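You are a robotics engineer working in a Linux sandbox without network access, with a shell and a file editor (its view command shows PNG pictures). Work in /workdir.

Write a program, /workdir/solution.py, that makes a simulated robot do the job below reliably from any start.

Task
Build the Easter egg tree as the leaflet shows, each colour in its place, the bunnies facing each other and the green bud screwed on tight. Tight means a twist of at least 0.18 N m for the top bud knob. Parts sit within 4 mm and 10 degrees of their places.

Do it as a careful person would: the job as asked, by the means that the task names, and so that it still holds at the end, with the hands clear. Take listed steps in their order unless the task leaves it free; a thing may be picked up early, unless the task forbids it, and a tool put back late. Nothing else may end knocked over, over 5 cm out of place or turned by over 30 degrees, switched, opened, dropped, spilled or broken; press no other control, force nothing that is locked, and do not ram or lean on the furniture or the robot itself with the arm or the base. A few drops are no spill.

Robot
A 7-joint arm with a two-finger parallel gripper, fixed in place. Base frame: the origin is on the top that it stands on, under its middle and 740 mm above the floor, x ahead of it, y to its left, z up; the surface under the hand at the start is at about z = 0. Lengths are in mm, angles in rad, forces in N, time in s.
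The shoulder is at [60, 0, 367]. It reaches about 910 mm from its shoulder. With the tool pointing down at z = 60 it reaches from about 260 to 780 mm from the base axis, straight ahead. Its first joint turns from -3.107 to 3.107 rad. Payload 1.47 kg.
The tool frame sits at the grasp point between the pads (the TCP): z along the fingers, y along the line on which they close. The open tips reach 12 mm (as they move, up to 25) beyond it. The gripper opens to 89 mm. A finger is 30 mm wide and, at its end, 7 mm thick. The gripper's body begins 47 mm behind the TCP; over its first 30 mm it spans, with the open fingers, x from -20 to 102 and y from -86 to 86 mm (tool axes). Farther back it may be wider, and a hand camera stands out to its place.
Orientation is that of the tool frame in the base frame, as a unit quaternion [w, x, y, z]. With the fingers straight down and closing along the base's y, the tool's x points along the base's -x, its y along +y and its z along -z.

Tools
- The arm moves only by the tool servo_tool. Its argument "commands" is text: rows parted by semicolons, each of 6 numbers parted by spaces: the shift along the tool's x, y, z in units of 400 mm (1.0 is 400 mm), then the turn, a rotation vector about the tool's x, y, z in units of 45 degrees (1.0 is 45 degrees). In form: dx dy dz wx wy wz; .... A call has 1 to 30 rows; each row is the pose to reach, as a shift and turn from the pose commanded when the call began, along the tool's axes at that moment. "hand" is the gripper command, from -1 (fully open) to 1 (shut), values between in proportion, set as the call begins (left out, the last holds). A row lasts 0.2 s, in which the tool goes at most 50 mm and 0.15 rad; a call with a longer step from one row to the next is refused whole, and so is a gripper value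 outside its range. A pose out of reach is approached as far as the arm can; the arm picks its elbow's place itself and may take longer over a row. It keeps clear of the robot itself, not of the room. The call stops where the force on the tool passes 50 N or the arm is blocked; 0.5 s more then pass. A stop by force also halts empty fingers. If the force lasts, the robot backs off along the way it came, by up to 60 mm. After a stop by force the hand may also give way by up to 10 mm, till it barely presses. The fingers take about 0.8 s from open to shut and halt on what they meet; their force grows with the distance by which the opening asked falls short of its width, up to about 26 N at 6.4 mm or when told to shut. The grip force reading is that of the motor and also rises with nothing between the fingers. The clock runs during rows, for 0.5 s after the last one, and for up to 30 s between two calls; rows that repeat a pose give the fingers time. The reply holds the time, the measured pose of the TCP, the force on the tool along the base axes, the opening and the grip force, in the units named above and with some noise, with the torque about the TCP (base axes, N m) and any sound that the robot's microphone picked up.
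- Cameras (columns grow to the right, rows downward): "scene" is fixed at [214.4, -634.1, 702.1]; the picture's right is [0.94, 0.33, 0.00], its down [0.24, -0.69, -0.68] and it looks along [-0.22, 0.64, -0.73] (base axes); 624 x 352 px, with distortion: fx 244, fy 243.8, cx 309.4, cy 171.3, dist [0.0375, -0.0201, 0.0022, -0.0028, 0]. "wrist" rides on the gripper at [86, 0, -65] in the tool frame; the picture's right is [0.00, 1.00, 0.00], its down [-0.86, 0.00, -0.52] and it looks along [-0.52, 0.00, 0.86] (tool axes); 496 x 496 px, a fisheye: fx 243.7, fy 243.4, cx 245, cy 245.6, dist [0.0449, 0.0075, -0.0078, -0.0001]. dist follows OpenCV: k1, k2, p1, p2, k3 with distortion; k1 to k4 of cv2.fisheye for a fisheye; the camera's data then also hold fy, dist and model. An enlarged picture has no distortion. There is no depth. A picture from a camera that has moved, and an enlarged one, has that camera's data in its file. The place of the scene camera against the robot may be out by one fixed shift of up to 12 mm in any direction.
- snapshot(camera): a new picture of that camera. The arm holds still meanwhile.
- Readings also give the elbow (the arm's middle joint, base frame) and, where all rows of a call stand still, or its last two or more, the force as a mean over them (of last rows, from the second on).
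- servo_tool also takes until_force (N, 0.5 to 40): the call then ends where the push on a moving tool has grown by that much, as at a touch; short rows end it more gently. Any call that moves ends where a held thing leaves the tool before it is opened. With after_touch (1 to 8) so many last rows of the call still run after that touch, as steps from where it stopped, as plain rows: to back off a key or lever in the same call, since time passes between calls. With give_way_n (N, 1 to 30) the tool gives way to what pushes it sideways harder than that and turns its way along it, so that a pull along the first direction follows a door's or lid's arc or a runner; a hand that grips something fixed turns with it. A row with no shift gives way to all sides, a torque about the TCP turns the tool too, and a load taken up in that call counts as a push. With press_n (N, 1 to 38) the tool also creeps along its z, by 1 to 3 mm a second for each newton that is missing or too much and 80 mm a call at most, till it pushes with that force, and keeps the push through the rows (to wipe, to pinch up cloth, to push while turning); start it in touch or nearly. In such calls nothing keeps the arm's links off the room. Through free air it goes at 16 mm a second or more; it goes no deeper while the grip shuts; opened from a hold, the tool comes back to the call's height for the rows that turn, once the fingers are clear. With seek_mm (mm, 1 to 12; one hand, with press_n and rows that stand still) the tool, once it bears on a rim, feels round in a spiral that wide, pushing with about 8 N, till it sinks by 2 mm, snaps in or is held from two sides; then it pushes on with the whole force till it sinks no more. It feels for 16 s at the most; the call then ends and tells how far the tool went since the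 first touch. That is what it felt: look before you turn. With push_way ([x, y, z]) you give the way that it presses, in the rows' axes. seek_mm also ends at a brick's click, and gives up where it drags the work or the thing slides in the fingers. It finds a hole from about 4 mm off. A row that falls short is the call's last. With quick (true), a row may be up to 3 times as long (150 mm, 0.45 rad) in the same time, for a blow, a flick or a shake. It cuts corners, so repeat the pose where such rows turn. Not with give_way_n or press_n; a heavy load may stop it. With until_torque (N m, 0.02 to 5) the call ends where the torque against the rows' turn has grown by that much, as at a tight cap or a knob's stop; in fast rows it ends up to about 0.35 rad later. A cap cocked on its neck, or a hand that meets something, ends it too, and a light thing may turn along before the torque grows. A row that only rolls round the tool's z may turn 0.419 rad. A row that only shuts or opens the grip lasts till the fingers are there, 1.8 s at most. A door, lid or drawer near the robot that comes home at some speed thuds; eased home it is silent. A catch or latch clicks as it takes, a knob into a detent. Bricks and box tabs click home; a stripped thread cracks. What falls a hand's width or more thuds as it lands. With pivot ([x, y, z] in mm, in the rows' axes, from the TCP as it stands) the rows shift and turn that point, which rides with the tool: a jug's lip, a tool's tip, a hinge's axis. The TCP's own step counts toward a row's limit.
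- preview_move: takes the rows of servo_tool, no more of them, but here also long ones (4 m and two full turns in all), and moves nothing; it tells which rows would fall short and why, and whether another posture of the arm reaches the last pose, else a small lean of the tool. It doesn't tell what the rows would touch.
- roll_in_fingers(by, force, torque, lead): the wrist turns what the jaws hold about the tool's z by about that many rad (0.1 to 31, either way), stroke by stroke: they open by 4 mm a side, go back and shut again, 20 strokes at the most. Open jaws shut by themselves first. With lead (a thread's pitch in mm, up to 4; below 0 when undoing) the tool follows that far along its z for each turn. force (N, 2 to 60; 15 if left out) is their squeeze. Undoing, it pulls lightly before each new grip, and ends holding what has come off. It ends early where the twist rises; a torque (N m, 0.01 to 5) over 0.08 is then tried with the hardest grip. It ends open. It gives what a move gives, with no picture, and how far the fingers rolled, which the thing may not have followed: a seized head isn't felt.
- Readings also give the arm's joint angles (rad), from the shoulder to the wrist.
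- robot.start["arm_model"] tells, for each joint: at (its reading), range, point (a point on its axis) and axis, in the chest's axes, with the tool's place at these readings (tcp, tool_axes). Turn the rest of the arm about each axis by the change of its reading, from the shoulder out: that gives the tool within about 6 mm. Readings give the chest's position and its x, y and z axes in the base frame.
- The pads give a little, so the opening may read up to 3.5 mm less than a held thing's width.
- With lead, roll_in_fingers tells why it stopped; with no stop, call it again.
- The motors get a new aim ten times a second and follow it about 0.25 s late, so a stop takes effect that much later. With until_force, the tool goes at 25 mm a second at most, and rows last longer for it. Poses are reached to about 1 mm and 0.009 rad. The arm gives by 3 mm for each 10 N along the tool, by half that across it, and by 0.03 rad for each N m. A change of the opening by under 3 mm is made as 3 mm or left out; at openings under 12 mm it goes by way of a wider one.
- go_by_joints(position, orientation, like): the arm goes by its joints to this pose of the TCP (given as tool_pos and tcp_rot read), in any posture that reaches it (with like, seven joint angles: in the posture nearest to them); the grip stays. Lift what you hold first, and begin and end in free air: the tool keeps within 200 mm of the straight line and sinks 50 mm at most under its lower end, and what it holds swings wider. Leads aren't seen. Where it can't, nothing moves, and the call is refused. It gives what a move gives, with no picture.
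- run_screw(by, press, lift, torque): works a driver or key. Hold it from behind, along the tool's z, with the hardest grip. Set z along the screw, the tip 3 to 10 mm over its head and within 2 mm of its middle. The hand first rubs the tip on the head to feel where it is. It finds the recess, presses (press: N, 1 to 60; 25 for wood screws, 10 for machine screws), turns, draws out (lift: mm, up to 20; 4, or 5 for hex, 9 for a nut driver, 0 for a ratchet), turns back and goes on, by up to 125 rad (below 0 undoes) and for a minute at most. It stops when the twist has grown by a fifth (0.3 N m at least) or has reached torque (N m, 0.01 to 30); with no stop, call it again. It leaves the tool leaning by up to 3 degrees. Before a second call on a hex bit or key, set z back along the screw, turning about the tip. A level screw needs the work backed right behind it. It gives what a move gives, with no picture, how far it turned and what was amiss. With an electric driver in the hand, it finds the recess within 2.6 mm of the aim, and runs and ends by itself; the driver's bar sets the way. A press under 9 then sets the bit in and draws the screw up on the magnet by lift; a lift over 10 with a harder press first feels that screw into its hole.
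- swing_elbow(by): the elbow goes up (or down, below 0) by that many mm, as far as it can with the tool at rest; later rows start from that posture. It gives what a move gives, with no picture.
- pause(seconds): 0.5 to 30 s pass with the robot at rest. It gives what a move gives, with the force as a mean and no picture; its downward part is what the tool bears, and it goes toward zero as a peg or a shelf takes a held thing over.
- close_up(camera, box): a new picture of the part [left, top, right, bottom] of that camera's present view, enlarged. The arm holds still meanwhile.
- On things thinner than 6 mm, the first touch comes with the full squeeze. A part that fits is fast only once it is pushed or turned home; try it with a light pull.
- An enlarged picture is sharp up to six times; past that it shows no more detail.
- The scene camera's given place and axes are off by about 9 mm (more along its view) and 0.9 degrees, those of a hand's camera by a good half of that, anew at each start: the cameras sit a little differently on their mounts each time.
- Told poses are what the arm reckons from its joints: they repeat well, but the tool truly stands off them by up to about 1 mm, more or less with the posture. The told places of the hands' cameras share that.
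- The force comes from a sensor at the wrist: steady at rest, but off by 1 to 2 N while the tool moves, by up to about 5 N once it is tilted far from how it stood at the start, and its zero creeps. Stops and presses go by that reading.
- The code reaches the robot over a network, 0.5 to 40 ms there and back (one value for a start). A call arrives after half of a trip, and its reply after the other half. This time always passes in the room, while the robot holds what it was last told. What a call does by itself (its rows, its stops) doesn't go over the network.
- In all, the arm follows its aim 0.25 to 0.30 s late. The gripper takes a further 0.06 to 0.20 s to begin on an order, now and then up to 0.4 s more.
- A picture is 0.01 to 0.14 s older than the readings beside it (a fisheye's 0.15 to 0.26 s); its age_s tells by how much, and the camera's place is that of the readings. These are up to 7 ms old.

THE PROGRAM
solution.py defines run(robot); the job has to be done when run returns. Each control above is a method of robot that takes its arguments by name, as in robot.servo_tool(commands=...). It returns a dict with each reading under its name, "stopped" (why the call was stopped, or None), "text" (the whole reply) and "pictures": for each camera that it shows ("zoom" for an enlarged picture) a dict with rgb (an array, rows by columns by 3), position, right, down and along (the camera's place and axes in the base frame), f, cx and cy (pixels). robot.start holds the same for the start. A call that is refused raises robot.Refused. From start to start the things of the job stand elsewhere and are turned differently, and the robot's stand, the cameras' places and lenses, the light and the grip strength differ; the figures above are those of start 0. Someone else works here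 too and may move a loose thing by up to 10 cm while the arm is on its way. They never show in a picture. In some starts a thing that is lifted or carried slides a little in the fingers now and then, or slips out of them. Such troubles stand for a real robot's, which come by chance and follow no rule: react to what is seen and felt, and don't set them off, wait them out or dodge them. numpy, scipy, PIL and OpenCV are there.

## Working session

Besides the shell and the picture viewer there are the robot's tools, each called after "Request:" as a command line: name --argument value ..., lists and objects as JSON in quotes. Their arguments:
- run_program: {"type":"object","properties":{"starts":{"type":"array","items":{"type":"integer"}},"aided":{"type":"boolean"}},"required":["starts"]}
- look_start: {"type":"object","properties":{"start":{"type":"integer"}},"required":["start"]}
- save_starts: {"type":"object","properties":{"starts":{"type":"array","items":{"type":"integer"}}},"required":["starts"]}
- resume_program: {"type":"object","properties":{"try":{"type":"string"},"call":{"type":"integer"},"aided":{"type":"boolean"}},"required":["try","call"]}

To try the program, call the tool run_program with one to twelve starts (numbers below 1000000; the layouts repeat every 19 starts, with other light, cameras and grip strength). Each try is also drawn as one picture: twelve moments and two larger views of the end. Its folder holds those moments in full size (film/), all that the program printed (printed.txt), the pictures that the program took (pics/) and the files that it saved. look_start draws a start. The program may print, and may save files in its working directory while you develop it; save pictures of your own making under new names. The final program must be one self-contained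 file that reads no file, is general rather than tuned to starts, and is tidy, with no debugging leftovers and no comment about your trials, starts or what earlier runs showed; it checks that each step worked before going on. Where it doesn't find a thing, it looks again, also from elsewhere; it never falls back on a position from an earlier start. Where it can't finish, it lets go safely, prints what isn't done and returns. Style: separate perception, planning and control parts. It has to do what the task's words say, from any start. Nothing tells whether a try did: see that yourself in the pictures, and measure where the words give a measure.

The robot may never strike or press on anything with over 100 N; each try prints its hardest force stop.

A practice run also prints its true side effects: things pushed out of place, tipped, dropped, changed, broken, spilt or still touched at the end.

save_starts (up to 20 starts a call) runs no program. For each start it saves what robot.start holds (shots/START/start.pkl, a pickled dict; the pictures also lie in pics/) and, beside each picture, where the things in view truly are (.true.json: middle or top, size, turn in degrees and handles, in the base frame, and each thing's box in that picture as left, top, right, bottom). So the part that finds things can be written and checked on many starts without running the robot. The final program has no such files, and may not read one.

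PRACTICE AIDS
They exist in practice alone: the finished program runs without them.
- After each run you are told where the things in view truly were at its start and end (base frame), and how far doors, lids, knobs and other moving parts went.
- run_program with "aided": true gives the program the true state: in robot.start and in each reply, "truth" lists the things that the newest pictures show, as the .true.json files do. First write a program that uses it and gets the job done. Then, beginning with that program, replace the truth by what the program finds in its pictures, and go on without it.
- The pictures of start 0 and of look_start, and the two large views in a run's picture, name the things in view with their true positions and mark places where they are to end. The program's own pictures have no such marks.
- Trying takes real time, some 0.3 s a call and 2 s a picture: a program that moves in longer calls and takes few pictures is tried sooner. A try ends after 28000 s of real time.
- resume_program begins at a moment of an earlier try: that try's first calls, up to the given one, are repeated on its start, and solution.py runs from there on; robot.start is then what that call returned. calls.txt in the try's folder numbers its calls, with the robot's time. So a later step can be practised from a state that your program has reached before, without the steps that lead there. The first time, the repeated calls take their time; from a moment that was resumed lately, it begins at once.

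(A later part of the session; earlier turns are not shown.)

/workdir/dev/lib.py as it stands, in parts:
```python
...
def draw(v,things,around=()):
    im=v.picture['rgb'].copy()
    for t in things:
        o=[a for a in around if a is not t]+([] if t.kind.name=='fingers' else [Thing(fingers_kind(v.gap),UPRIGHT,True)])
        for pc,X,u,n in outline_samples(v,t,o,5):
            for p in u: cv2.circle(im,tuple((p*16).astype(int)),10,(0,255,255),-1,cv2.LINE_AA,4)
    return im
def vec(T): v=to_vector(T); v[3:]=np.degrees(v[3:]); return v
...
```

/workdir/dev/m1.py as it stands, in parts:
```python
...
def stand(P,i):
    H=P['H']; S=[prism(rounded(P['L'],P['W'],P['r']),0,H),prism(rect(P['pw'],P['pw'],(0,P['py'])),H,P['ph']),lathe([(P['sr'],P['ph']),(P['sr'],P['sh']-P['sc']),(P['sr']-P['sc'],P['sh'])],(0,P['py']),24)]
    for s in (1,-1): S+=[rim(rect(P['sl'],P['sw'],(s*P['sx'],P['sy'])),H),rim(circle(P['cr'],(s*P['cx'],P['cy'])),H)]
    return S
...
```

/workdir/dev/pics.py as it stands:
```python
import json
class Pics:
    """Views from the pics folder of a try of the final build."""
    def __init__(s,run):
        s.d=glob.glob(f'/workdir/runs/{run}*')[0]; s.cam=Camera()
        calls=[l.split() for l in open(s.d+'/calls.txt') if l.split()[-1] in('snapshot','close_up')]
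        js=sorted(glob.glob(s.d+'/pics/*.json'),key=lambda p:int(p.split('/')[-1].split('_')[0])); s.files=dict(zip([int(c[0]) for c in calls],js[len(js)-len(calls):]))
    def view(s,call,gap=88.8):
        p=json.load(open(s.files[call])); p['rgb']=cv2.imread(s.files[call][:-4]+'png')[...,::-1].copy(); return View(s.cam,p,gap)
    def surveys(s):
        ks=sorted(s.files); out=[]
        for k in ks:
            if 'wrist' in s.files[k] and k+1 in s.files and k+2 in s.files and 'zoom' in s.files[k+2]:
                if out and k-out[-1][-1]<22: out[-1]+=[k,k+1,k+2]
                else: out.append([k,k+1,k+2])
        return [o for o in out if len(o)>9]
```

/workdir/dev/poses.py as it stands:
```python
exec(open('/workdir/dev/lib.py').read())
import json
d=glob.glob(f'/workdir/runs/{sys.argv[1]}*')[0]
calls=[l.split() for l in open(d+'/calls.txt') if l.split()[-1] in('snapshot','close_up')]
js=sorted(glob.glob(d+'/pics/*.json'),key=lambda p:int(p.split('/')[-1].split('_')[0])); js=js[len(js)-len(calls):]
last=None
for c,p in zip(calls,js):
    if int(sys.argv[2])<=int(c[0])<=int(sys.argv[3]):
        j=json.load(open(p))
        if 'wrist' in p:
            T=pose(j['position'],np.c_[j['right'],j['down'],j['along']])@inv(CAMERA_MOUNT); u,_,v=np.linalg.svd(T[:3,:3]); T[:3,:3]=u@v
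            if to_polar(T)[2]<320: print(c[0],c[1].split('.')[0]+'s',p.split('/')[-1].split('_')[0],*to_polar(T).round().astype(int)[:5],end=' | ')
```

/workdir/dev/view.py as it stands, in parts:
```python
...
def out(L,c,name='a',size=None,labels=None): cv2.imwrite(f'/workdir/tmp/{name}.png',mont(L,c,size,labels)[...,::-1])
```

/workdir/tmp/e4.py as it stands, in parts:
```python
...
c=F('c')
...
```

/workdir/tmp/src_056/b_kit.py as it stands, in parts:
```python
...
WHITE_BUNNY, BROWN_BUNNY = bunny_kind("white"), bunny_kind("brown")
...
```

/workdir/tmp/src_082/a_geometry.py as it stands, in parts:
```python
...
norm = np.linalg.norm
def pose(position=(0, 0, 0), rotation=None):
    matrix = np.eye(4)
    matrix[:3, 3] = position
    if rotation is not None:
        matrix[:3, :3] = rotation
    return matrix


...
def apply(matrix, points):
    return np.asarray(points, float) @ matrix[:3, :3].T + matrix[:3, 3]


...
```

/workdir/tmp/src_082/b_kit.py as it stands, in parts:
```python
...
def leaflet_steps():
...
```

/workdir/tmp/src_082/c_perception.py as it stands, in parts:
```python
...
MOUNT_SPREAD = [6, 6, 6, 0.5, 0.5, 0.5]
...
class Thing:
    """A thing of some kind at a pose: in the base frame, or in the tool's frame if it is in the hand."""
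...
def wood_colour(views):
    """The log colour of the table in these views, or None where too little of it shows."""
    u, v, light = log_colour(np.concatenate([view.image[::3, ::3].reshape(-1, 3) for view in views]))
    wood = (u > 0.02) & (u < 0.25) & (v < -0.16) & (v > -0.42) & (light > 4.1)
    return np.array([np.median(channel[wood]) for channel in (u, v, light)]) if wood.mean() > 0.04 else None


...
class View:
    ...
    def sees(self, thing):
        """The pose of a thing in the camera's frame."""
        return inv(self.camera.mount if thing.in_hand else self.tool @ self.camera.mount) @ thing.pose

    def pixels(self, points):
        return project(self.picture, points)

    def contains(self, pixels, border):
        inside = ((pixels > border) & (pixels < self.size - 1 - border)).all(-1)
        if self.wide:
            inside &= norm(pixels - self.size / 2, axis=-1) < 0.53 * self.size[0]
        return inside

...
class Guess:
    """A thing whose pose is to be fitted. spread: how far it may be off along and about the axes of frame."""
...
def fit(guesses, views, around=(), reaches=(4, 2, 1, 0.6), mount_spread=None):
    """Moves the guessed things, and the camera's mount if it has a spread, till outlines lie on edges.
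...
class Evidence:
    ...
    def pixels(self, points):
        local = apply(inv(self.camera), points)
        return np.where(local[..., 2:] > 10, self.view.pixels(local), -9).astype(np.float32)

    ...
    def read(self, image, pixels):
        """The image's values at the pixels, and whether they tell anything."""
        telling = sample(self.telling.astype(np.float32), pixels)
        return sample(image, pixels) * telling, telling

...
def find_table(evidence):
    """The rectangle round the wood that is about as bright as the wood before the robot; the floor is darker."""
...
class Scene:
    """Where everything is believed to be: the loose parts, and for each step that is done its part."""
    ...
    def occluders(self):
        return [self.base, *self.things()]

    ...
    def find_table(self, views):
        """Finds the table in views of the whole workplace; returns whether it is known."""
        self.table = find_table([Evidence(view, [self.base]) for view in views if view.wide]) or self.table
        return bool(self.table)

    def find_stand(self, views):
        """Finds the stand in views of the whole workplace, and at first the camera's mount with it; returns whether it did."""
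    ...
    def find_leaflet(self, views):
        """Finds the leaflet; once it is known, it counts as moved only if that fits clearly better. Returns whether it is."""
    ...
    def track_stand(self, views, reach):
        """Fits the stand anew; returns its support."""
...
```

```bash
cd /workdir; python3 dev/poses.py 083_start200 60 1200 | fold -w 220; cat dev/view.py
```

```text
82 67s 092 -12 221 302 72 5 | 87 72s 098 -31 300 295 0 0 | 93 79s 105 -49 222 301 -72 5 | 114 123s 129 -28 228 232 -61 0 | 125 144s 142 -45 284 232 -57 0 | 134 161s 152 -49 533 102 -41 0 | 148 181s 169 -43 216 269 31 0 |
 152 185s 173 -43 216 88 32 0 | 155 187s 176 -43 216 68 32 0 | 165 200s 187 -43 215 96 31 0 | 174 210s 197 -36 461 102 66 -12 | 188 230s 212 -59 273 269 -42 -12 | 192 234s 217 -59 273 90 -43 -12 | 195 236s 220 -59 273 69
 -42 -12 | 203 246s 229 -59 273 98 -43 -12 | 213 260s 240 -43 425 113 151 12 | 226 277s 254 -33 196 268 112 12 | 230 280s 258 -33 198 100 111 12 | 233 284s 261 -33 197 83 111 5 | 242 297s 271 -34 198 106 111 5 | 252 309s
 282 -43 492 115 -8 12 | 265 327s 296 -65 307 270 143 13 | 269 331s 300 -65 308 101 143 12 | 272 333s 303 -65 305 85 143 11 | 282 346s 314 -65 306 113 143 11 | 293 360s 325 76 359 86 149 63 | 373 431s 409 -94 488 67 -86 
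63 | 385 460s 422 -92 504 88 -118 63 | 397 477s 435 -42 287 251 -104 63 | 400 479s 438 -43 287 230 -104 63 | 413 509s 452 -42 287 251 -104 63 | 423 520s 462 13 310 93 -23 -25 | 430 529s 469 14 300 30 -23 -25 | 434 533s 4
73 14 306 68 -23 -25 | 440 542s 480 -57 274 241 -45 -25 | 443 545s 483 -46 343 239 -56 -25 | 457 579s 498 -51 307 254 -51 -24 | 466 589s 507 -31 585 95 -29 0 | 479 606s 521 -33 256 267 -38 1 | 483 610s 525 -33 257 126 -3
9 1 | 486 612s 528 -33 257 106 -38 0 | 496 626s 538 -33 256 128 -38 1 | 505 636s 548 -22 577 94 -98 -25 | 518 654s 561 -54 324 269 -48 -22 | 522 657s 565 -54 322 132 -48 -22 | 525 659s 568 -54 322 110 -48 -22 | 535 674s 
579 -54 323 130 -48 -22 | 544 686s 588 -77 589 92 17 0 | 558 706s 603 -23 244 270 101 1 | 562 709s 607 -23 244 126 101 1 | 565 711s 610 -23 242 104 101 1 | 576 727s 621 -23 242 126 101 1 | 586 740s 631 -56 646 95 -19 -12
 | 596 753s 642 -59 357 268 -27 -8 | 600 756s 646 -59 356 133 -28 -9 | 603 758s 649 -59 356 113 -27 -9 | 613 773s 659 -60 357 127 -27 -9 | 623 791s 670 53 516 113 -98 45 | 639 818s 686 -54 291 260 102 45 | 642 820s 689 -
46 285 254 94 45 | 653 845s 701 -46 284 275 94 46 | 668 863s 716 35 385 94 -1 -25 | 674 871s 722 35 372 29 0 -25 | 678 875s 727 35 379 68 -1 -25 | 684 884s 733 -49 329 240 37 -25 | 687 888s 736 -35 284 240 23 -25 | 695 9
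07s 744 -42 303 254 31 -25 | 704 919s 753 -75 517 94 0 -12 | 717 936s 767 -55 229 268 -91 -12 | 721 939s 771 -55 229 190 -91 -12 | 724 941s 774 -55 230 171 -91 -12 | 734 956s 784 -55 229 192 -91 -12 | 743 967s 793 -20 35
2 94 -10 -12 | 756 984s 807 -39 348 270 12 -9 | 760 987s 811 -39 346 194 12 -9 | 763 989s 814 -38 347 172 12 -11 | 773 1004s 824 -39 348 192 12 -9 | 783 1020s 834 87 401 107 18 -12 | 862 1113s 915 91 470 108 29 0 | 877 1
138s 930 -48 246 250 21 0 | 880 1140s 933 -45 285 246 18 0 | 892 1163s 946 -45 285 267 19 0 | 902 1174s 956 55 399 92 -69 -12 | 906 1179s 960 56 396 27 -69 -12 | 910 1183s 964 56 397 67 -69 -12 | 916 1193s 970 -54 264 23
7 -47 -12 | 919 1196s 973 -44 335 237 -58 -12 | 929 1214s 984 -48 297 252 -53 -12 | 938 1223s 993 -2 310 86 -88 65 | 1017 1315s 1073 -21 396 97 -24 0 | 1029 1332s 1085 -45 284 256 -57 -1 | 1032 1334s 1088 -45 285 237 -56
 -1 | 1088 1569s 1147 -45 285 261 -69 0 | 1097 1580s 1157 -53 444 93 23 0 | 1110 1599s 1170 -35 259 268 -67 1 | 1114 1601s 1174 -34 260 251 -67 1 | 1117 1603s 1177 -34 259 229 -69 1 | 1127 1617s 1187 -34 260 256 -69 1 | 
1136 1627s 1196 -87 381 95 -18 -12 | 1147 1641s 1207 -54 319 270 -50 -12 | 1151 1644s 1211 -54 321 251 -50 -12 | 1154 1646s 1214 -54 320 230 -49 -12 | 1162 1657s 1222 -54 320 256 -49 -12 | 1173 1669s 1234 -77 283 265 111
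 58 | 1179 1675s 1240 -33 277 304 75 5 | 1184 1680s 1245 -47 359 297 0 0 | 1190 1687s 1251 -61 277 303 -76 5 | 1196 1692s 1257 -17 282 265 -110 58 | import pickle,cv2,numpy as np,sys
def mont(L,c,size=None,labels=None):
    if size: L=[cv2.resize(i,(size,int(size*i.shape[0]/i.shape[1])),interpolation=cv2.INTER_AREA if size<i.shape[1] else cv2.INTER_CUBIC) for i in L]
    h=max(i.shape[0] for i in L); w=max(i.shape[1] for i in L)
    L=[np.pad(i,((0,h-i.shape[0]),(0,w-i.shape[1]),(0,0))).copy() for i in L]
    if labels:
        for i,l in zip(L,labels): cv2.putText(i,str(l),(3,14),0,.5,(255,255,0),1)
    L=L+[np.zeros_like(L[0])]*((-len(L))%c)
    return np.vstack([np.hstack(L[i:i+c]) for i in range(0,len(L),c)])
def out(L,c,name='a',size=None,labels=None): cv2.imwrite(f'/workdir/tmp/{name}.png',mont(L,c,size,labels)[...,::-1])
```

```bash
cd /workdir; cat src/d_planning.py | sed -n 1,330p
```

```text
# ======================================================================================
# Planning
# ======================================================================================

# ---- The arm ------------------------------------------------------------------------------------

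UP = np.array([0.0, 0.0, 1.0])
DOWN = pose(rotation=np.diag([1.0, -1.0, -1.0]))
SHOULDER = np.array([60.0, 0.0, 367.0])
UPPER_ARM, FOREARM, WRIST_TO_TOOL = np.array([[52.5, 0, 293], [-77.5, 0, 342.5], [-76, 0, 247]])
JOINT_LIMITS = np.array([[-3.05, -2.02, -3.05, -0.05, -3.05, -1.65, -3.05], [3.05, 2.05, 3.05, 3.15, 3.05, 3.1, 3.05]])


def from_polar(polar):
    """The tool's pose for (azimuth, radius, height, spin, tilt, roll) about the arm's first axis.

    With no spin the camera is on the far side of the hand; with a tilt above 0 it is raised.
    """
    azimuth, radius, height, spin, tilt, roll = polar
    return (pose(FIRST_AXIS) @ turn("z", azimuth) @ shift(radius, 0, height)
            @ turn("z", spin) @ DOWN @ turn("y", tilt) @ turn("x", roll))


def to_polar(tool):
    offset = tool[:3, 3] - FIRST_AXIS
    azimuth = heading(offset)
    spin, tilt, roll = Rotation.from_matrix((DOWN @ turn("z", -azimuth) @ tool)[:3, :3]).as_euler("ZYX", degrees=True)
    return np.array([azimuth, norm(offset[:2]), offset[2], -spin, tilt, roll])


def polar_line(start, end, step, angle_step):
    """Poses evenly spaced from one polar place to another, without the first."""
    probe = [from_polar(polar) for polar in np.linspace(start, end, 7)]
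    moves = np.array([to_vector(inv(a) @ b) for a, b in zip(probe, probe[1:])])
    count = 6 * max(norm(moves[:, :3], axis=1).max() / step, np.degrees(norm(moves[:, 3:], axis=1).max()) / angle_step)
    return [from_polar(polar) for polar in np.linspace(start, end, int(count) + 2)[1:]]


def joint_turns(axis, angles):
    return Rotation.from_rotvec(np.multiply.outer(angles, np.eye(3)[axis])).as_matrix()


def postures(tool):
    """Joint angles (rad) that put the tool there with the arm off the pole, for a range of angles of the last joint."""
    last = np.linspace(-3, 3, 61)
    wrist = tool[:3, :3] @ np.diag([-1.0, -1.0, 1.0]) @ joint_turns(2, -last)
    reach = tool[:3, 3] - wrist @ WRIST_TO_TOOL - SHOULDER
    line, upper, fore = unit(reach), norm(UPPER_ARM), norm(FOREARM)
    bend = ((reach * reach).sum(1) - upper**2 - fore**2) / (2 * upper * fore)
    elbow = np.arccos(bend.clip(-1, 1)) + np.arctan2(*UPPER_ARM[::2]) - np.arctan2(*FOREARM[::2])
    span = UPPER_ARM + joint_turns(1, elbow) @ FOREARM
    lean = np.arctan2(span[:, 0], span[:, 2])
    along = (line * wrist[:, :, 1]).sum(1)
    across = wrist[:, :, 1] - along[:, None] * line
    swivel = -along / np.tan(elbow - lean) / (norm(across, axis=1) + 1e-9)
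    found = []
    for side in (1, -1):
        out = (swivel[:, None] * unit(across)
               + side * np.sqrt((1 - swivel**2).clip(0))[:, None] * np.cross(line, unit(across)))
        arm = np.stack([out, np.cross(line, out), line], -1) @ joint_turns(1, -lean)
        rest = (arm @ joint_turns(1, elbow)).transpose(0, 2, 1) @ wrist
        spine = np.r_[np.linspace(0 * reach, arm @ UPPER_ARM, 4), np.linspace(arm @ UPPER_ARM, reach, 6)] + SHOULDER
        off_pole = norm(spine[..., :2] - POLE, axis=-1).min(0) > 115
        for sign in (1, -1):
            joints = np.c_[np.arctan2(sign * arm[:, 1, 2], sign * arm[:, 0, 2]), sign * np.arccos(arm[:, 2, 2].clip(-1, 1)),
                           np.arctan2(sign * arm[:, 2, 1], -sign * arm[:, 2, 0]), elbow,
                           np.arctan2(-rest[:, 0, 1], rest[:, 1, 1]), np.arctan2(-rest[:, 2, 0], rest[:, 2, 2]), last]
            found.append(joints[(abs(bend) < 1) & (abs(swivel) < 1) & off_pole])
    joints = np.vstack(found)
    return joints[((joints > JOINT_LIMITS[0]) & (joints < JOINT_LIMITS[1])).all(1)]


def swivel(joints):
    """How far the elbow is swung out of the upright plane, as the joints show it."""
    return np.degrees(np.hypot(joints[..., 2], joints[..., 4] / 2))


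def awkwardness(joints):
    """A cost for an elbow that is swung out, stretched or folded up, and for a wrist that is nearly straight."""
    elbow, bend = joints[3], joints[5] * np.cos(joints[4])
    return (swivel(joints) / 28) ** 2 + max(0, 4 * (0.9 - elbow), 30 * (elbow - 3.05)) + 12 * np.clip(0.25 - bend, 0, 0.3)


def likely_posture(tool):
    """The posture with the elbow most nearly up, or None if the tool's pose is out of reach."""
    joints = postures(tool)
    joints = joints[abs(wrap(np.degrees(joints[:, 0]) - heading(tool[:3, 3] - FIRST_AXIS))) < 110]
    return joints[swivel(joints).argmin()] if len(joints) else None


def skeleton(joints):
    """The turns of all links, and the places of the elbow and the wrist."""
    turns = list(itertools.accumulate((joint_turns(2 - i % 2, angle) for i, angle in enumerate(joints)), np.matmul))
    elbow = SHOULDER + turns[2] @ UPPER_ARM
    return turns, elbow, elbow + turns[3] @ FOREARM


def tool_at(joints):
    turns, _, wrist = skeleton(joints)
    return pose(wrist + turns[5] @ WRIST_TO_TOOL, turns[6] * [-1, -1, 1])


def tracked(joints, tools):
    """The postures in which the arm follows these poses: it moves its joints as little as it can."""
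    for aim in tools:
        for _ in range(3):
            (turns, elbow, wrist), tool = skeleton(joints), tool_at(joints)
            axes = np.array([frame[:, 2 - i % 2] for i, frame in enumerate(turns)])
            pivots = np.array([SHOULDER, SHOULDER, SHOULDER, elbow, wrist, wrist, tool[:3, 3]])
            rates = np.c_[np.cross(axes, tool[:3, 3] - pivots) / 300, axes]
            miss = np.r_[(aim - tool)[:3, 3] / 300, to_vector(aim @ inv(tool))[3:]]
            step = rates @ np.linalg.solve(rates.T @ rates + 1e-4 * np.eye(6), miss)
            joints = (joints + step / max(1, abs(step).max() / 0.15)).clip(*JOINT_LIMITS)
        yield joints


def link_balls(joints):
    """Balls (x, y, z, radius) along the forearm and the wrist."""
    turns, elbow, wrist = skeleton(joints)
    flange = wrist + turns[5] @ (WRIST_TO_TOOL * [1, 0, 0])
    balls = np.r_[np.linspace([*elbow, 85], [*wrist, 65], 7), np.linspace([*wrist, 65], [*flange, 55], 3)]
    if abs(joints[5]) < 0.35:  # a nearly straight wrist may swing round to any side of the tool
        balls = np.r_[balls, moved_balls(pose(flange, turns[5]), np.c_[circle(76, n=8), np.full((8, 2), [0, 60])])]
    return balls


# ---- Keeping clear ------------------------------------------------------------------------------


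def box_balls(low, high, spacing, radius=0.0):
    """Balls spread over the faces of a box."""
    axes = [np.linspace(a, b, int(np.ceil(abs(b - a) / spacing)) + 1) for a, b in zip(low, high)]
    points = np.stack(np.meshgrid(*axes), -1).reshape(-1, 3)
    points = points[(np.isclose(points, low) | np.isclose(points, high)).any(1)]
    return np.c_[points, np.full(len(points), radius)]


HOUSING_BALLS = np.vstack([
    box_balls((-19, -50, -49), (25, 50, -77), 13, 2), box_balls((-34, -48, -81), (34, 48, -145), 17, 4),
    box_balls((-52, -30, -84), (-36, 30, -114), 15, 3), np.linspace((90, 0, -78, 24), (38, 0, -125, 16), 5),
    np.linspace((0, 0, -165, 46), (0, 0, -250, 46), 4)])
SIGHT_LINE = np.linspace((*CAMERA_MOUNT[:3, 3], 0), (26, 0, -8, 0), 12)


@functools.cache
def finger_balls(gap):
    inner, tip = gap / 2, fingertip(gap)
    knuckle = min(inner + 47, 84)
    bends = [(inner + 12, tip - 30), (inner + 22, tip - 38), (knuckle, tip - 62), (knuckle - 5, tip - 90)]
    link = np.vstack([np.linspace(a, b, 4) for a, b in zip(bends, bends[1:])])
    balls = np.vstack([box_balls((-13.5, inner + 2, tip - 2), (13.5, inner + 5, tip - 44), 6, 2),
                       box_balls((-14, inner + 11, tip - 22), (14, inner + 11, tip - 44), 9, 2),
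                       [(x, inner + 5 + back / 3, tip - back, 2) for x in (-14, -7, 0, 7, 14) for back in (9, 15)],
                       [(x, y, z, 3) for x in (-16, 0, 16) for y, z in link]])
    return np.r_[balls, balls * [1, -1, 1, 1]]


def part_balls(kind):
    balls = []
    for piece in kind.blocks:
        radius = min(piece.half.min(), 8)
        local = box_balls(radius - piece.half, piece.half - radius, 12, radius)
        balls.append(np.c_[apply(piece.frame, local[:, :3]), local[:, 3]])
    return np.vstack(balls)


def moved_balls(frame, balls):
    return np.c_[apply(frame, balls[:, :3]), balls[:, 3]]


def arm_balls(tool, gap):
    """The hand and the forearm as they are likely to be with the tool at that pose."""
    return np.r_[moved_balls(tool, np.r_[finger_balls(round(gap)), HOUSING_BALLS]), link_balls(likely_posture(tool))]


class Obstacles:
    """Distances from balls to some things, and to the walls and furniture that stand round the table."""

    FAR, OPEN_RADIUS = 60.0, 420.0

    def __init__(self, things, table=None):
        blocks = [(thing.pose @ piece.frame, piece) for thing in things for piece in thing.kind.blocks]
        self.table = table
        self.centres = np.array([frame[:3, 3] for frame, _ in blocks])
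        self.axes = np.array([frame[:3, :3] for frame, _ in blocks])
        self.halves = np.array([piece.half for _, piece in blocks])
        self.corners = np.array([piece.corner for _, piece in blocks])
        self.extents = np.einsum("bij,bj->bi", abs(self.axes), self.halves)

    def distances(self, balls):
        points, radii = balls[:, :3], balls[:, 3]
        low, high = (points - radii[:, None]).min(0) - self.FAR, (points + radii[:, None]).max(0) + self.FAR
        near = ((self.centres + self.extents > low) & (self.centres - self.extents < high)).all(1)
        nearest = np.full(len(balls), np.inf)
        if near.any():
            corners = self.corners[near, None]
            out = abs((points - self.centres[near, None]) @ self.axes[near]) - self.halves[near, None]
            x, y, z = out[..., 0] + corners, out[..., 1] + corners, out[..., 2]
            side = np.hypot(x.clip(0), y.clip(0)) + np.maximum(x, y).clip(max=0) - corners
            nearest = (np.hypot(side.clip(0), z.clip(0)) + np.maximum(side, z).clip(max=0)).min(0)
        if self.table:
            within = self.OPEN_RADIUS - norm(points[:, :2] - FIRST_AXIS[:2], axis=1)
            nearest = np.minimum(nearest, np.maximum(self.table.headroom(points), within))
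        return np.minimum(nearest - radii, self.FAR)


def in_the_way(parts, balls):
    return [part for part in parts if Obstacles([part]).distances(balls).min() < 8]


class Space:
    """The room that the hand and the arm have among the things on the table."""

    def __init__(self, things, table, reserved=None):
        """Nothing is to be put down among the balls reserved."""
        self.room, self.base = Obstacles(things, table), Obstacles([Thing(ROBOT_BASE, UPRIGHT)])
        self.reserved, self.known_efforts = reserved, {}

    def clearance(self, tool, gap, load=None, joints=None):
        """The least distance of the hand, its load (balls in the tool's frame) and the arm from anything."""
        fingers, housing = moved_balls(tool, finger_balls(round(gap))), moved_balls(tool, HOUSING_BALLS)
        hand = np.r_[fingers, housing]
        gaps = [self.room.distances(hand).min(), self.base.distances(hand).min() - 5,
                (housing[:, 2] - housing[:, 3]).min(), (fingers[:, 2] - fingers[:, 3]).min() + 12]
        if load is not None:
            load = moved_balls(tool, load)
            gaps += [self.room.distances(load).min(), self.base.distances(load).min()]
        return min(gaps + ([] if joints is None else [self.arm_clearance(joints)]))

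    def arm_clearance(self, joints):
        links = link_balls(joints)
        return min(self.room.distances(links).min(), (links[:, 2] - links[:, 3]).min())

    def free_run(self, joints, tools):
        """How many of these poses the arm can follow from its posture before its links stray too near to something."""
        floor = min(self.arm_clearance(joints) - 1, 8)
        for count, (posture, tool) in enumerate(zip(tracked(joints, tools), tools)):
            room = self.arm_clearance(posture)
            if room < floor:
                plain = likely_posture(tool)
                if plain is None or room < min(self.arm_clearance(plain) - 6, 8):
                    return count
        return len(tools)

    def effort(self, tools, gap):
        """A cost for working at these poses, from tightness, awkward reach and a blocked view; None if it can't be."""
        key = (gap, np.round(tools, 3).tobytes())
        if key not in self.known_efforts:
            self.known_efforts[key] = self.reckon_effort(tools, gap)
        return self.known_efforts[key]

    def reckon_effort(self, tools, gap, least=2.0):
        spin = abs(to_polar(tools[0])[3])
        if spin > 166:
            return None
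        tightest, strain = Obstacles.FAR, 0.0
        for i, tool in enumerate(tools):
            joints = None
            if i in (0, len(tools) - 1):
                joints = likely_posture(tool) if self.clearance(tool, gap) >= least else None
                if joints is None or swivel(joints) > 75:
                    return None
                strain = max(strain, awkwardness(joints))
            tightest = min(tightest, self.clearance(tool, gap, joints=joints))
            if tightest < least:
                return None
        sight = self.room.distances(np.vstack([moved_balls(tool, SIGHT_LINE) for tool in tools[-3:]])).min()
        return strain + (spin / 115) ** 4 + max(0, 11 - tightest) ** 2 / 10 + np.clip(14 - sight, 0, 12) / 2

    def free_spots(self, kind, near, count=4):
        """Roomy places on the table, within easy reach, for a part of that kind; a long one may fit only some ways round."""
        spots = np.array([from_polar((azimuth, radius, 0, 0, 0, 0))[:3, 3]
                          for azimuth in range(-110, 111, 5) for radius in range(280, 600, 30)])
        balls = np.c_[spots + [0, 0, 12], np.full(len(spots), kind.radius + 20)]
        room = np.minimum(self.room.distances(balls), self.room.table.margin(spots) - kind.radius - 60)
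        if self.reserved is not None:
            apart = norm(balls[:, None, :3] - self.reserved[:, :3], axis=2) - self.reserved[:, 3] - balls[:, 3:]
            room = np.minimum(room, apart.min(1) - kind.radius)
        chosen = []
        for i in np.argsort(norm(spots - near, axis=1) / 25 + abs(norm(spots - FIRST_AXIS, axis=1) - 400) / 25 - room):
            if room[i] > min(0, 50 - kind.radius) and all(norm(spots[i] - other) > 70 for other in chosen):
                chosen.append(spots[i])
        return chosen[:count]

    def has_room(self, kind, frame):
        """Whether a part can be put down in that pose."""
        balls = moved_balls(frame, part_balls(kind))
        if self.reserved is not None and Obstacles([Thing(kind, frame)]).distances(self.reserved).min() < 20:
            return False
        return self.room.distances(balls).min() > 12 and self.room.table.margin(balls[:, :3]).min() > 50


# ---- Routes -------------------------------------------------------------------------------------

FREE_AIR = 280.0  # from this height on, the hand is above all that stands on the table


def explore(start, goal, is_clear):
    """A free way between two hemmed-in polar places, or None: random trees grow from both till they meet."""
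    chance, scale = np.random.default_rng(0), np.array([5, 1, 1, 1.2, 2.5, 2.5])
    trees = [[[start]], [[goal]]]

    def nearest(tree, place):
        return tree[norm((np.array([path[-1] for path in tree]) - place) * scale, axis=1).argmin()]

    for attempt in range(3000):
        side = attempt % 2
        aim = trees[side][0][0] + chance.normal(0, [40, 120, 150, 50, 20, 0]) * chance.uniform(0.3, 1.3)
        aim[3] = np.clip(aim[3], -170, 170)
        path = nearest(trees[side], aim)
        path = path + [path[-1] + unit((aim - path[-1]) * scale) / scale * chance.uniform(15, 50)]
        if is_clear(*path[-2:]):
            trees[side].append(path)
            other = nearest(trees[1 - side], path[-1])
            if is_clear(path[-1], other[-1]):
                ahead, places = (path + other[::-1])[::1 - 2 * side], []
                while len(ahead) > 1:
                    ahead = ahead[next((i for i in range(len(ahead) - 1, 1, -1) if is_clear(ahead[0], ahead[i])), 1):]
                    places.append(ahead[0])
                return places
    return None


def routes(space, start, goal, gap, load=None):
    """Collision-free lists of polar places from start to goal, the plain and roomy ones first."""
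    ends = [from_polar(start), from_polar(goal)]
    end_room = [min(space.clearance(tool, gap, load, likely_posture(tool)) - 1.5, 5) for tool in ends]
    if likely_posture(ends[1]) is None or end_room[1] < -2:
```

```bash
cd /workdir; cat > dev/t200.py <<'E'
exec(open('/workdir/dev/lib.py').read()); exec(open('/workdir/dev/pics.py').read())
P=Pics('083_start200'); S=P.surveys(); print([(s[0],s[-1]) for s in S])
views=[P.view(k) for k in S[0]]
P.cam.wood=wood_colour([v for v in views if not v.wide])
sc=Scene(); print(sc.find_table(views),sc.find_stand(views),sc.find_leaflet(views)); print(vec(sc.stand.pose))
ks=[k for k in P.files if S[0][-1]<k<105]; print(ks)
sv=[P.view(k) for k in ks if 'wrist' in P.files[k]]
fit([Guess(sc.stand,[8,8,1,.1,.1,3])],sv,sc.occluders(),(8,5,3,2,1,.6),MOUNT_SPREAD); print(vec(sc.stand.pose),vec(P.cam.error))
P.cam.calibrated=True
v=P.view(226); print(sc.track_stand([v],6),vec(sc.stand.pose))
v=P.view(1184); print(sc.track_stand([v],6),vec(sc.stand.pose))
pickle.dump((sc.stand.pose,P.cam.error,P.cam.wood),open('/workdir/tmp/s200.pkl','wb'))
E
python3 dev/t200.py
```

```text
[(7, 101), (317, 369), (798, 851), (957, 1008)]
True True True
[ 240.58 -106.83   -1.67   -0.07    0.03  -89.35]
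[]Traceback (most recent call last):
  File "/workdir/dev/t200.py", line 8, in <module>
    fit([Guess(sc.stand,[8,8,1,.1,.1,3])],sv,sc.occluders(),(8,5,3,2,1,.6),MOUNT_SPREAD); print(vec(sc.stand.pose),vec(P.cam.error))
    ~~~^^^^^^^^^^^^^^^^^^^^^^^^^^^^^^^^^^^^^^^^^^^^^^^^^^^^^^^^^^^^^^^^^^^^^^^^^^^^^^^^^
  File "/workdir/src/c_perception.py", line 253, in fit
    camera, first_error = views[0].camera, views[0].camera.error
                          ~~~~~^^^
IndexError: list index out of range
```

```bash
cd /workdir; cat > dev/t200.py <<'E'
exec(open('/workdir/dev/lib.py').read()); exec(open('/workdir/dev/pics.py').read())
P=Pics('083_start200'); S=P.surveys()
views=[P.view(k) for k in S[0] if k<75]
P.cam.wood=wood_colour([v for v in views if not v.wide])
sc=Scene(); print(sc.find_table(views),sc.find_stand(views),sc.find_leaflet(views)); print(vec(sc.stand.pose))
ks=[k for k in P.files if 66<k<102]; print(ks)
sv=[P.view(k) for k in ks if 'wrist' in P.files[k]]
fit([Guess(sc.stand,[8,8,1,.1,.1,3])],sv,sc.occluders(),(8,5,3,2,1,.6),MOUNT_SPREAD); print(vec(sc.stand.pose),vec(P.cam.error))
P.cam.calibrated=True
v=[P.view(k) for k in (1173,1179,1184,1190)]; print(sc.find_stand(v),sc.track_stand(v,3),vec(sc.stand.pose))
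pickle.dump((sc.stand.pose,P.cam.error,P.cam.wood),open('/workdir/tmp/s200.pkl','wb'))
seat=sc.stand.pose@leaflet_steps()[2].seat; ims=[];lab=[]
for k in sorted(P.files):
    if k<220 or 'wrist' not in P.files[k]: continue
    v=P.view(k); t=Thing(WHITE_BUNNY,seat); c=apply(v.sees(t),WHITE_BUNNY.centre); px=v.pixels(c[None])[0]
    if c[2]>20 and v.contains(px[None],25)[0] and norm(c)<480:
        r=int(243*60/norm(c)); im=draw(v,[t]); im=np.pad(im,((200,200),(200,200),(0,0))); x,y=(px+200).astype(int)
        ims.append(cv2.resize(im[y-r:y+r,x-r:x+r],(170,170),interpolation=cv2.INTER_CUBIC)); lab.append(k)
print(len(ims)); out(ims,9,'a',labels=lab)
E
python3 dev/t200.py
```

```text
True True True
[ 240.69 -106.89   -2.28   -0.05    0.01  -89.34]
[69, 70, 71, 76, 77, 78, 82, 83, 87, 88, 93, 94, 99, 100, 101]
[ 240.7  -106.65   -0.34   -0.07    0.08  -89.44] [ -0.71  -4.77 -11.33  -0.13   0.37   0.48]
False 0.15338645418326693 [ 240.7  -106.65   -0.34   -0.07    0.08  -89.44]
73
```

View /workdir/tmp/a.png

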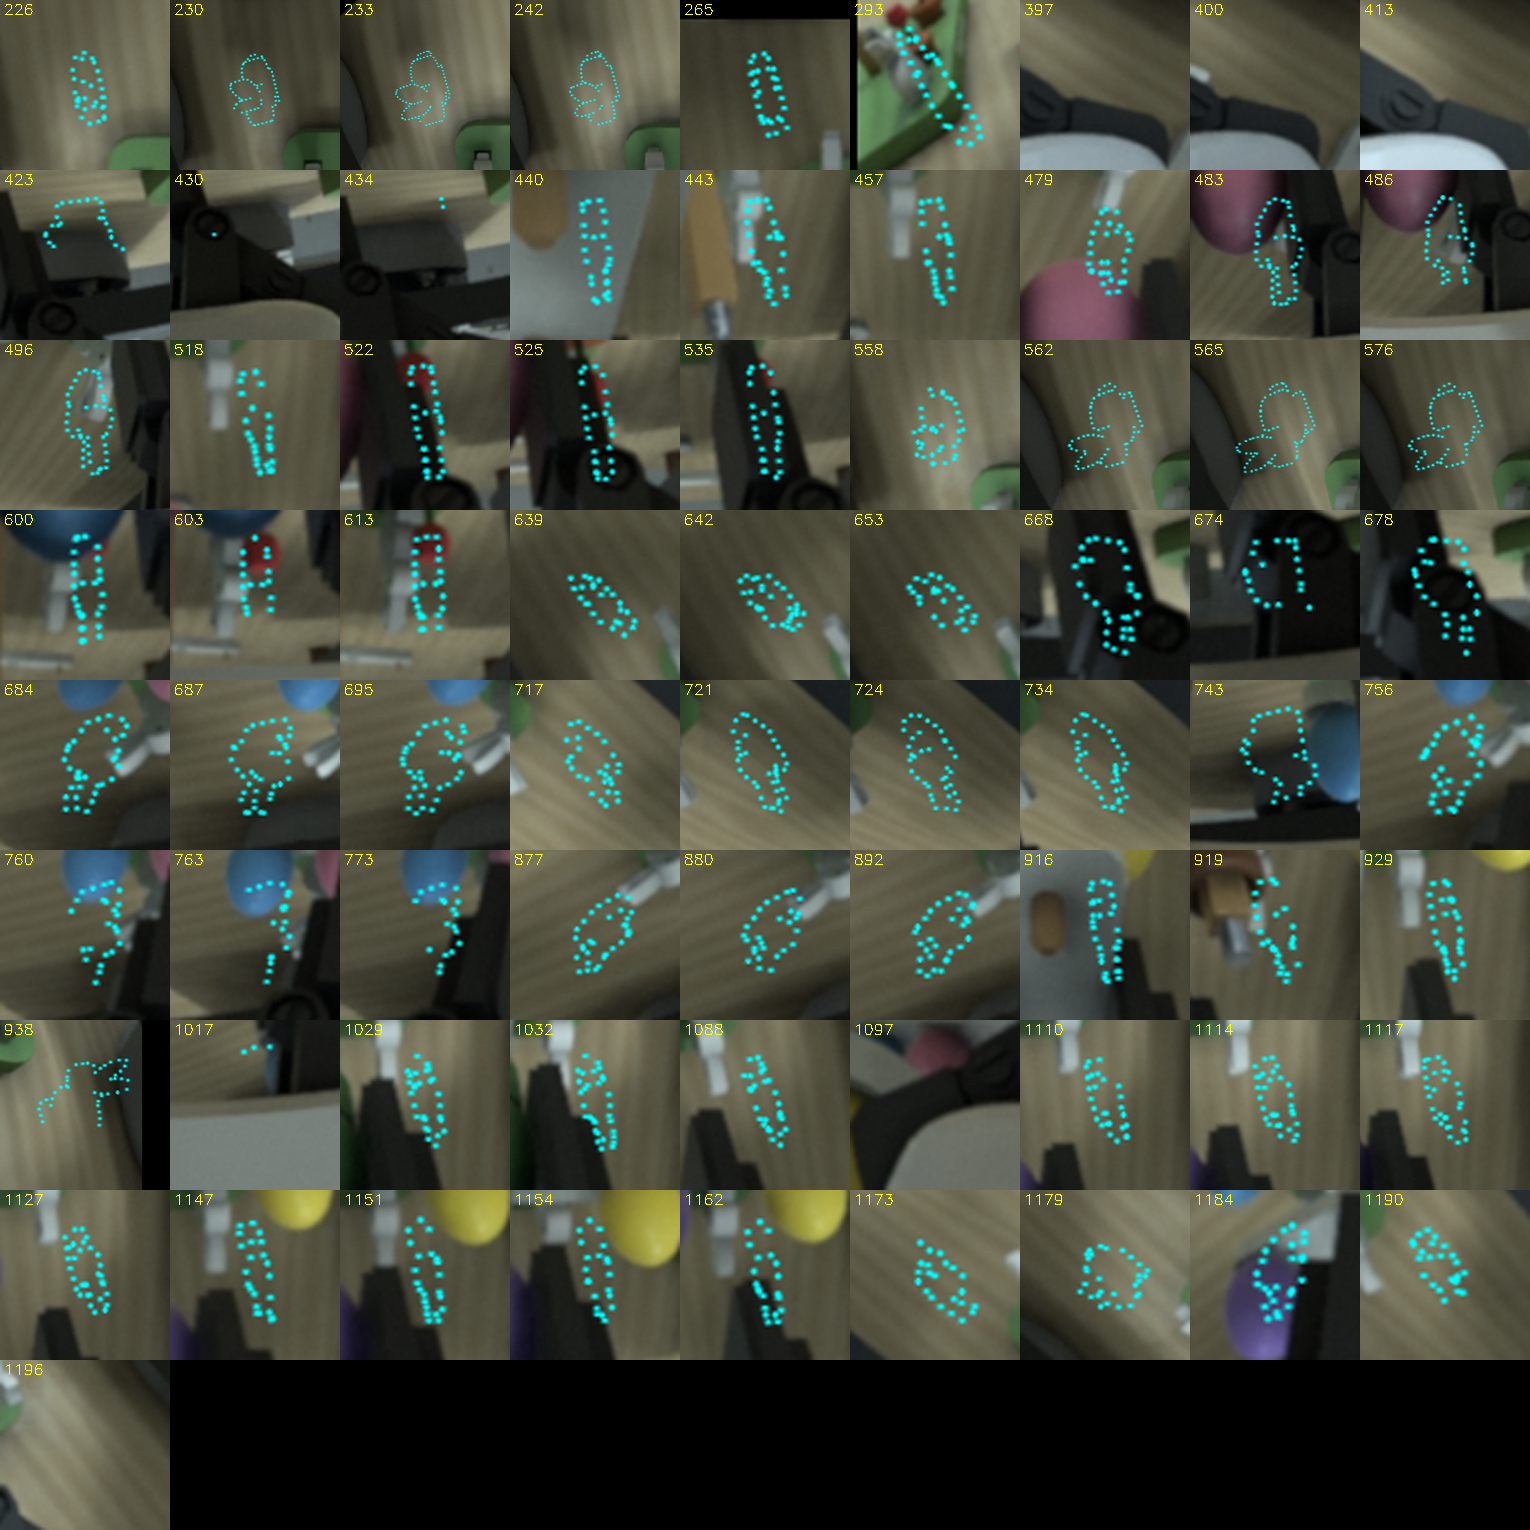

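```bash
cd /workdir; python3 - <<'E'
s=open('dev/t200.py').read()
s=s.replace("v=[P.view(k) for k in (1173,1179,1184,1190)]; print(sc.find_stand(v),sc.track_stand(v,3),vec(sc.stand.pose))",
"v=[P.view(k) for k in S[1]]; print(sc.find_stand(v),sc.track_stand(v,3),vec(sc.stand.pose))")
s=s.replace("k<220 or","k<235 or")
open('dev/t200.py','w').write(s)
E
python3 dev/t200.py
```

```text
True True True
[ 240.69 -106.89   -2.28   -0.05    0.01  -89.34]
[69, 70, 71, 76, 77, 78, 82, 83, 87, 88, 93, 94, 99, 100, 101]
[ 240.7  -106.65   -0.34   -0.07    0.08  -89.44] [ -0.71  -4.77 -11.33  -0.13   0.37   0.48]
True 0.6515151515151515 [ 241.29 -197.52   -0.78   -0.14    0.14 -101.58]
72
```

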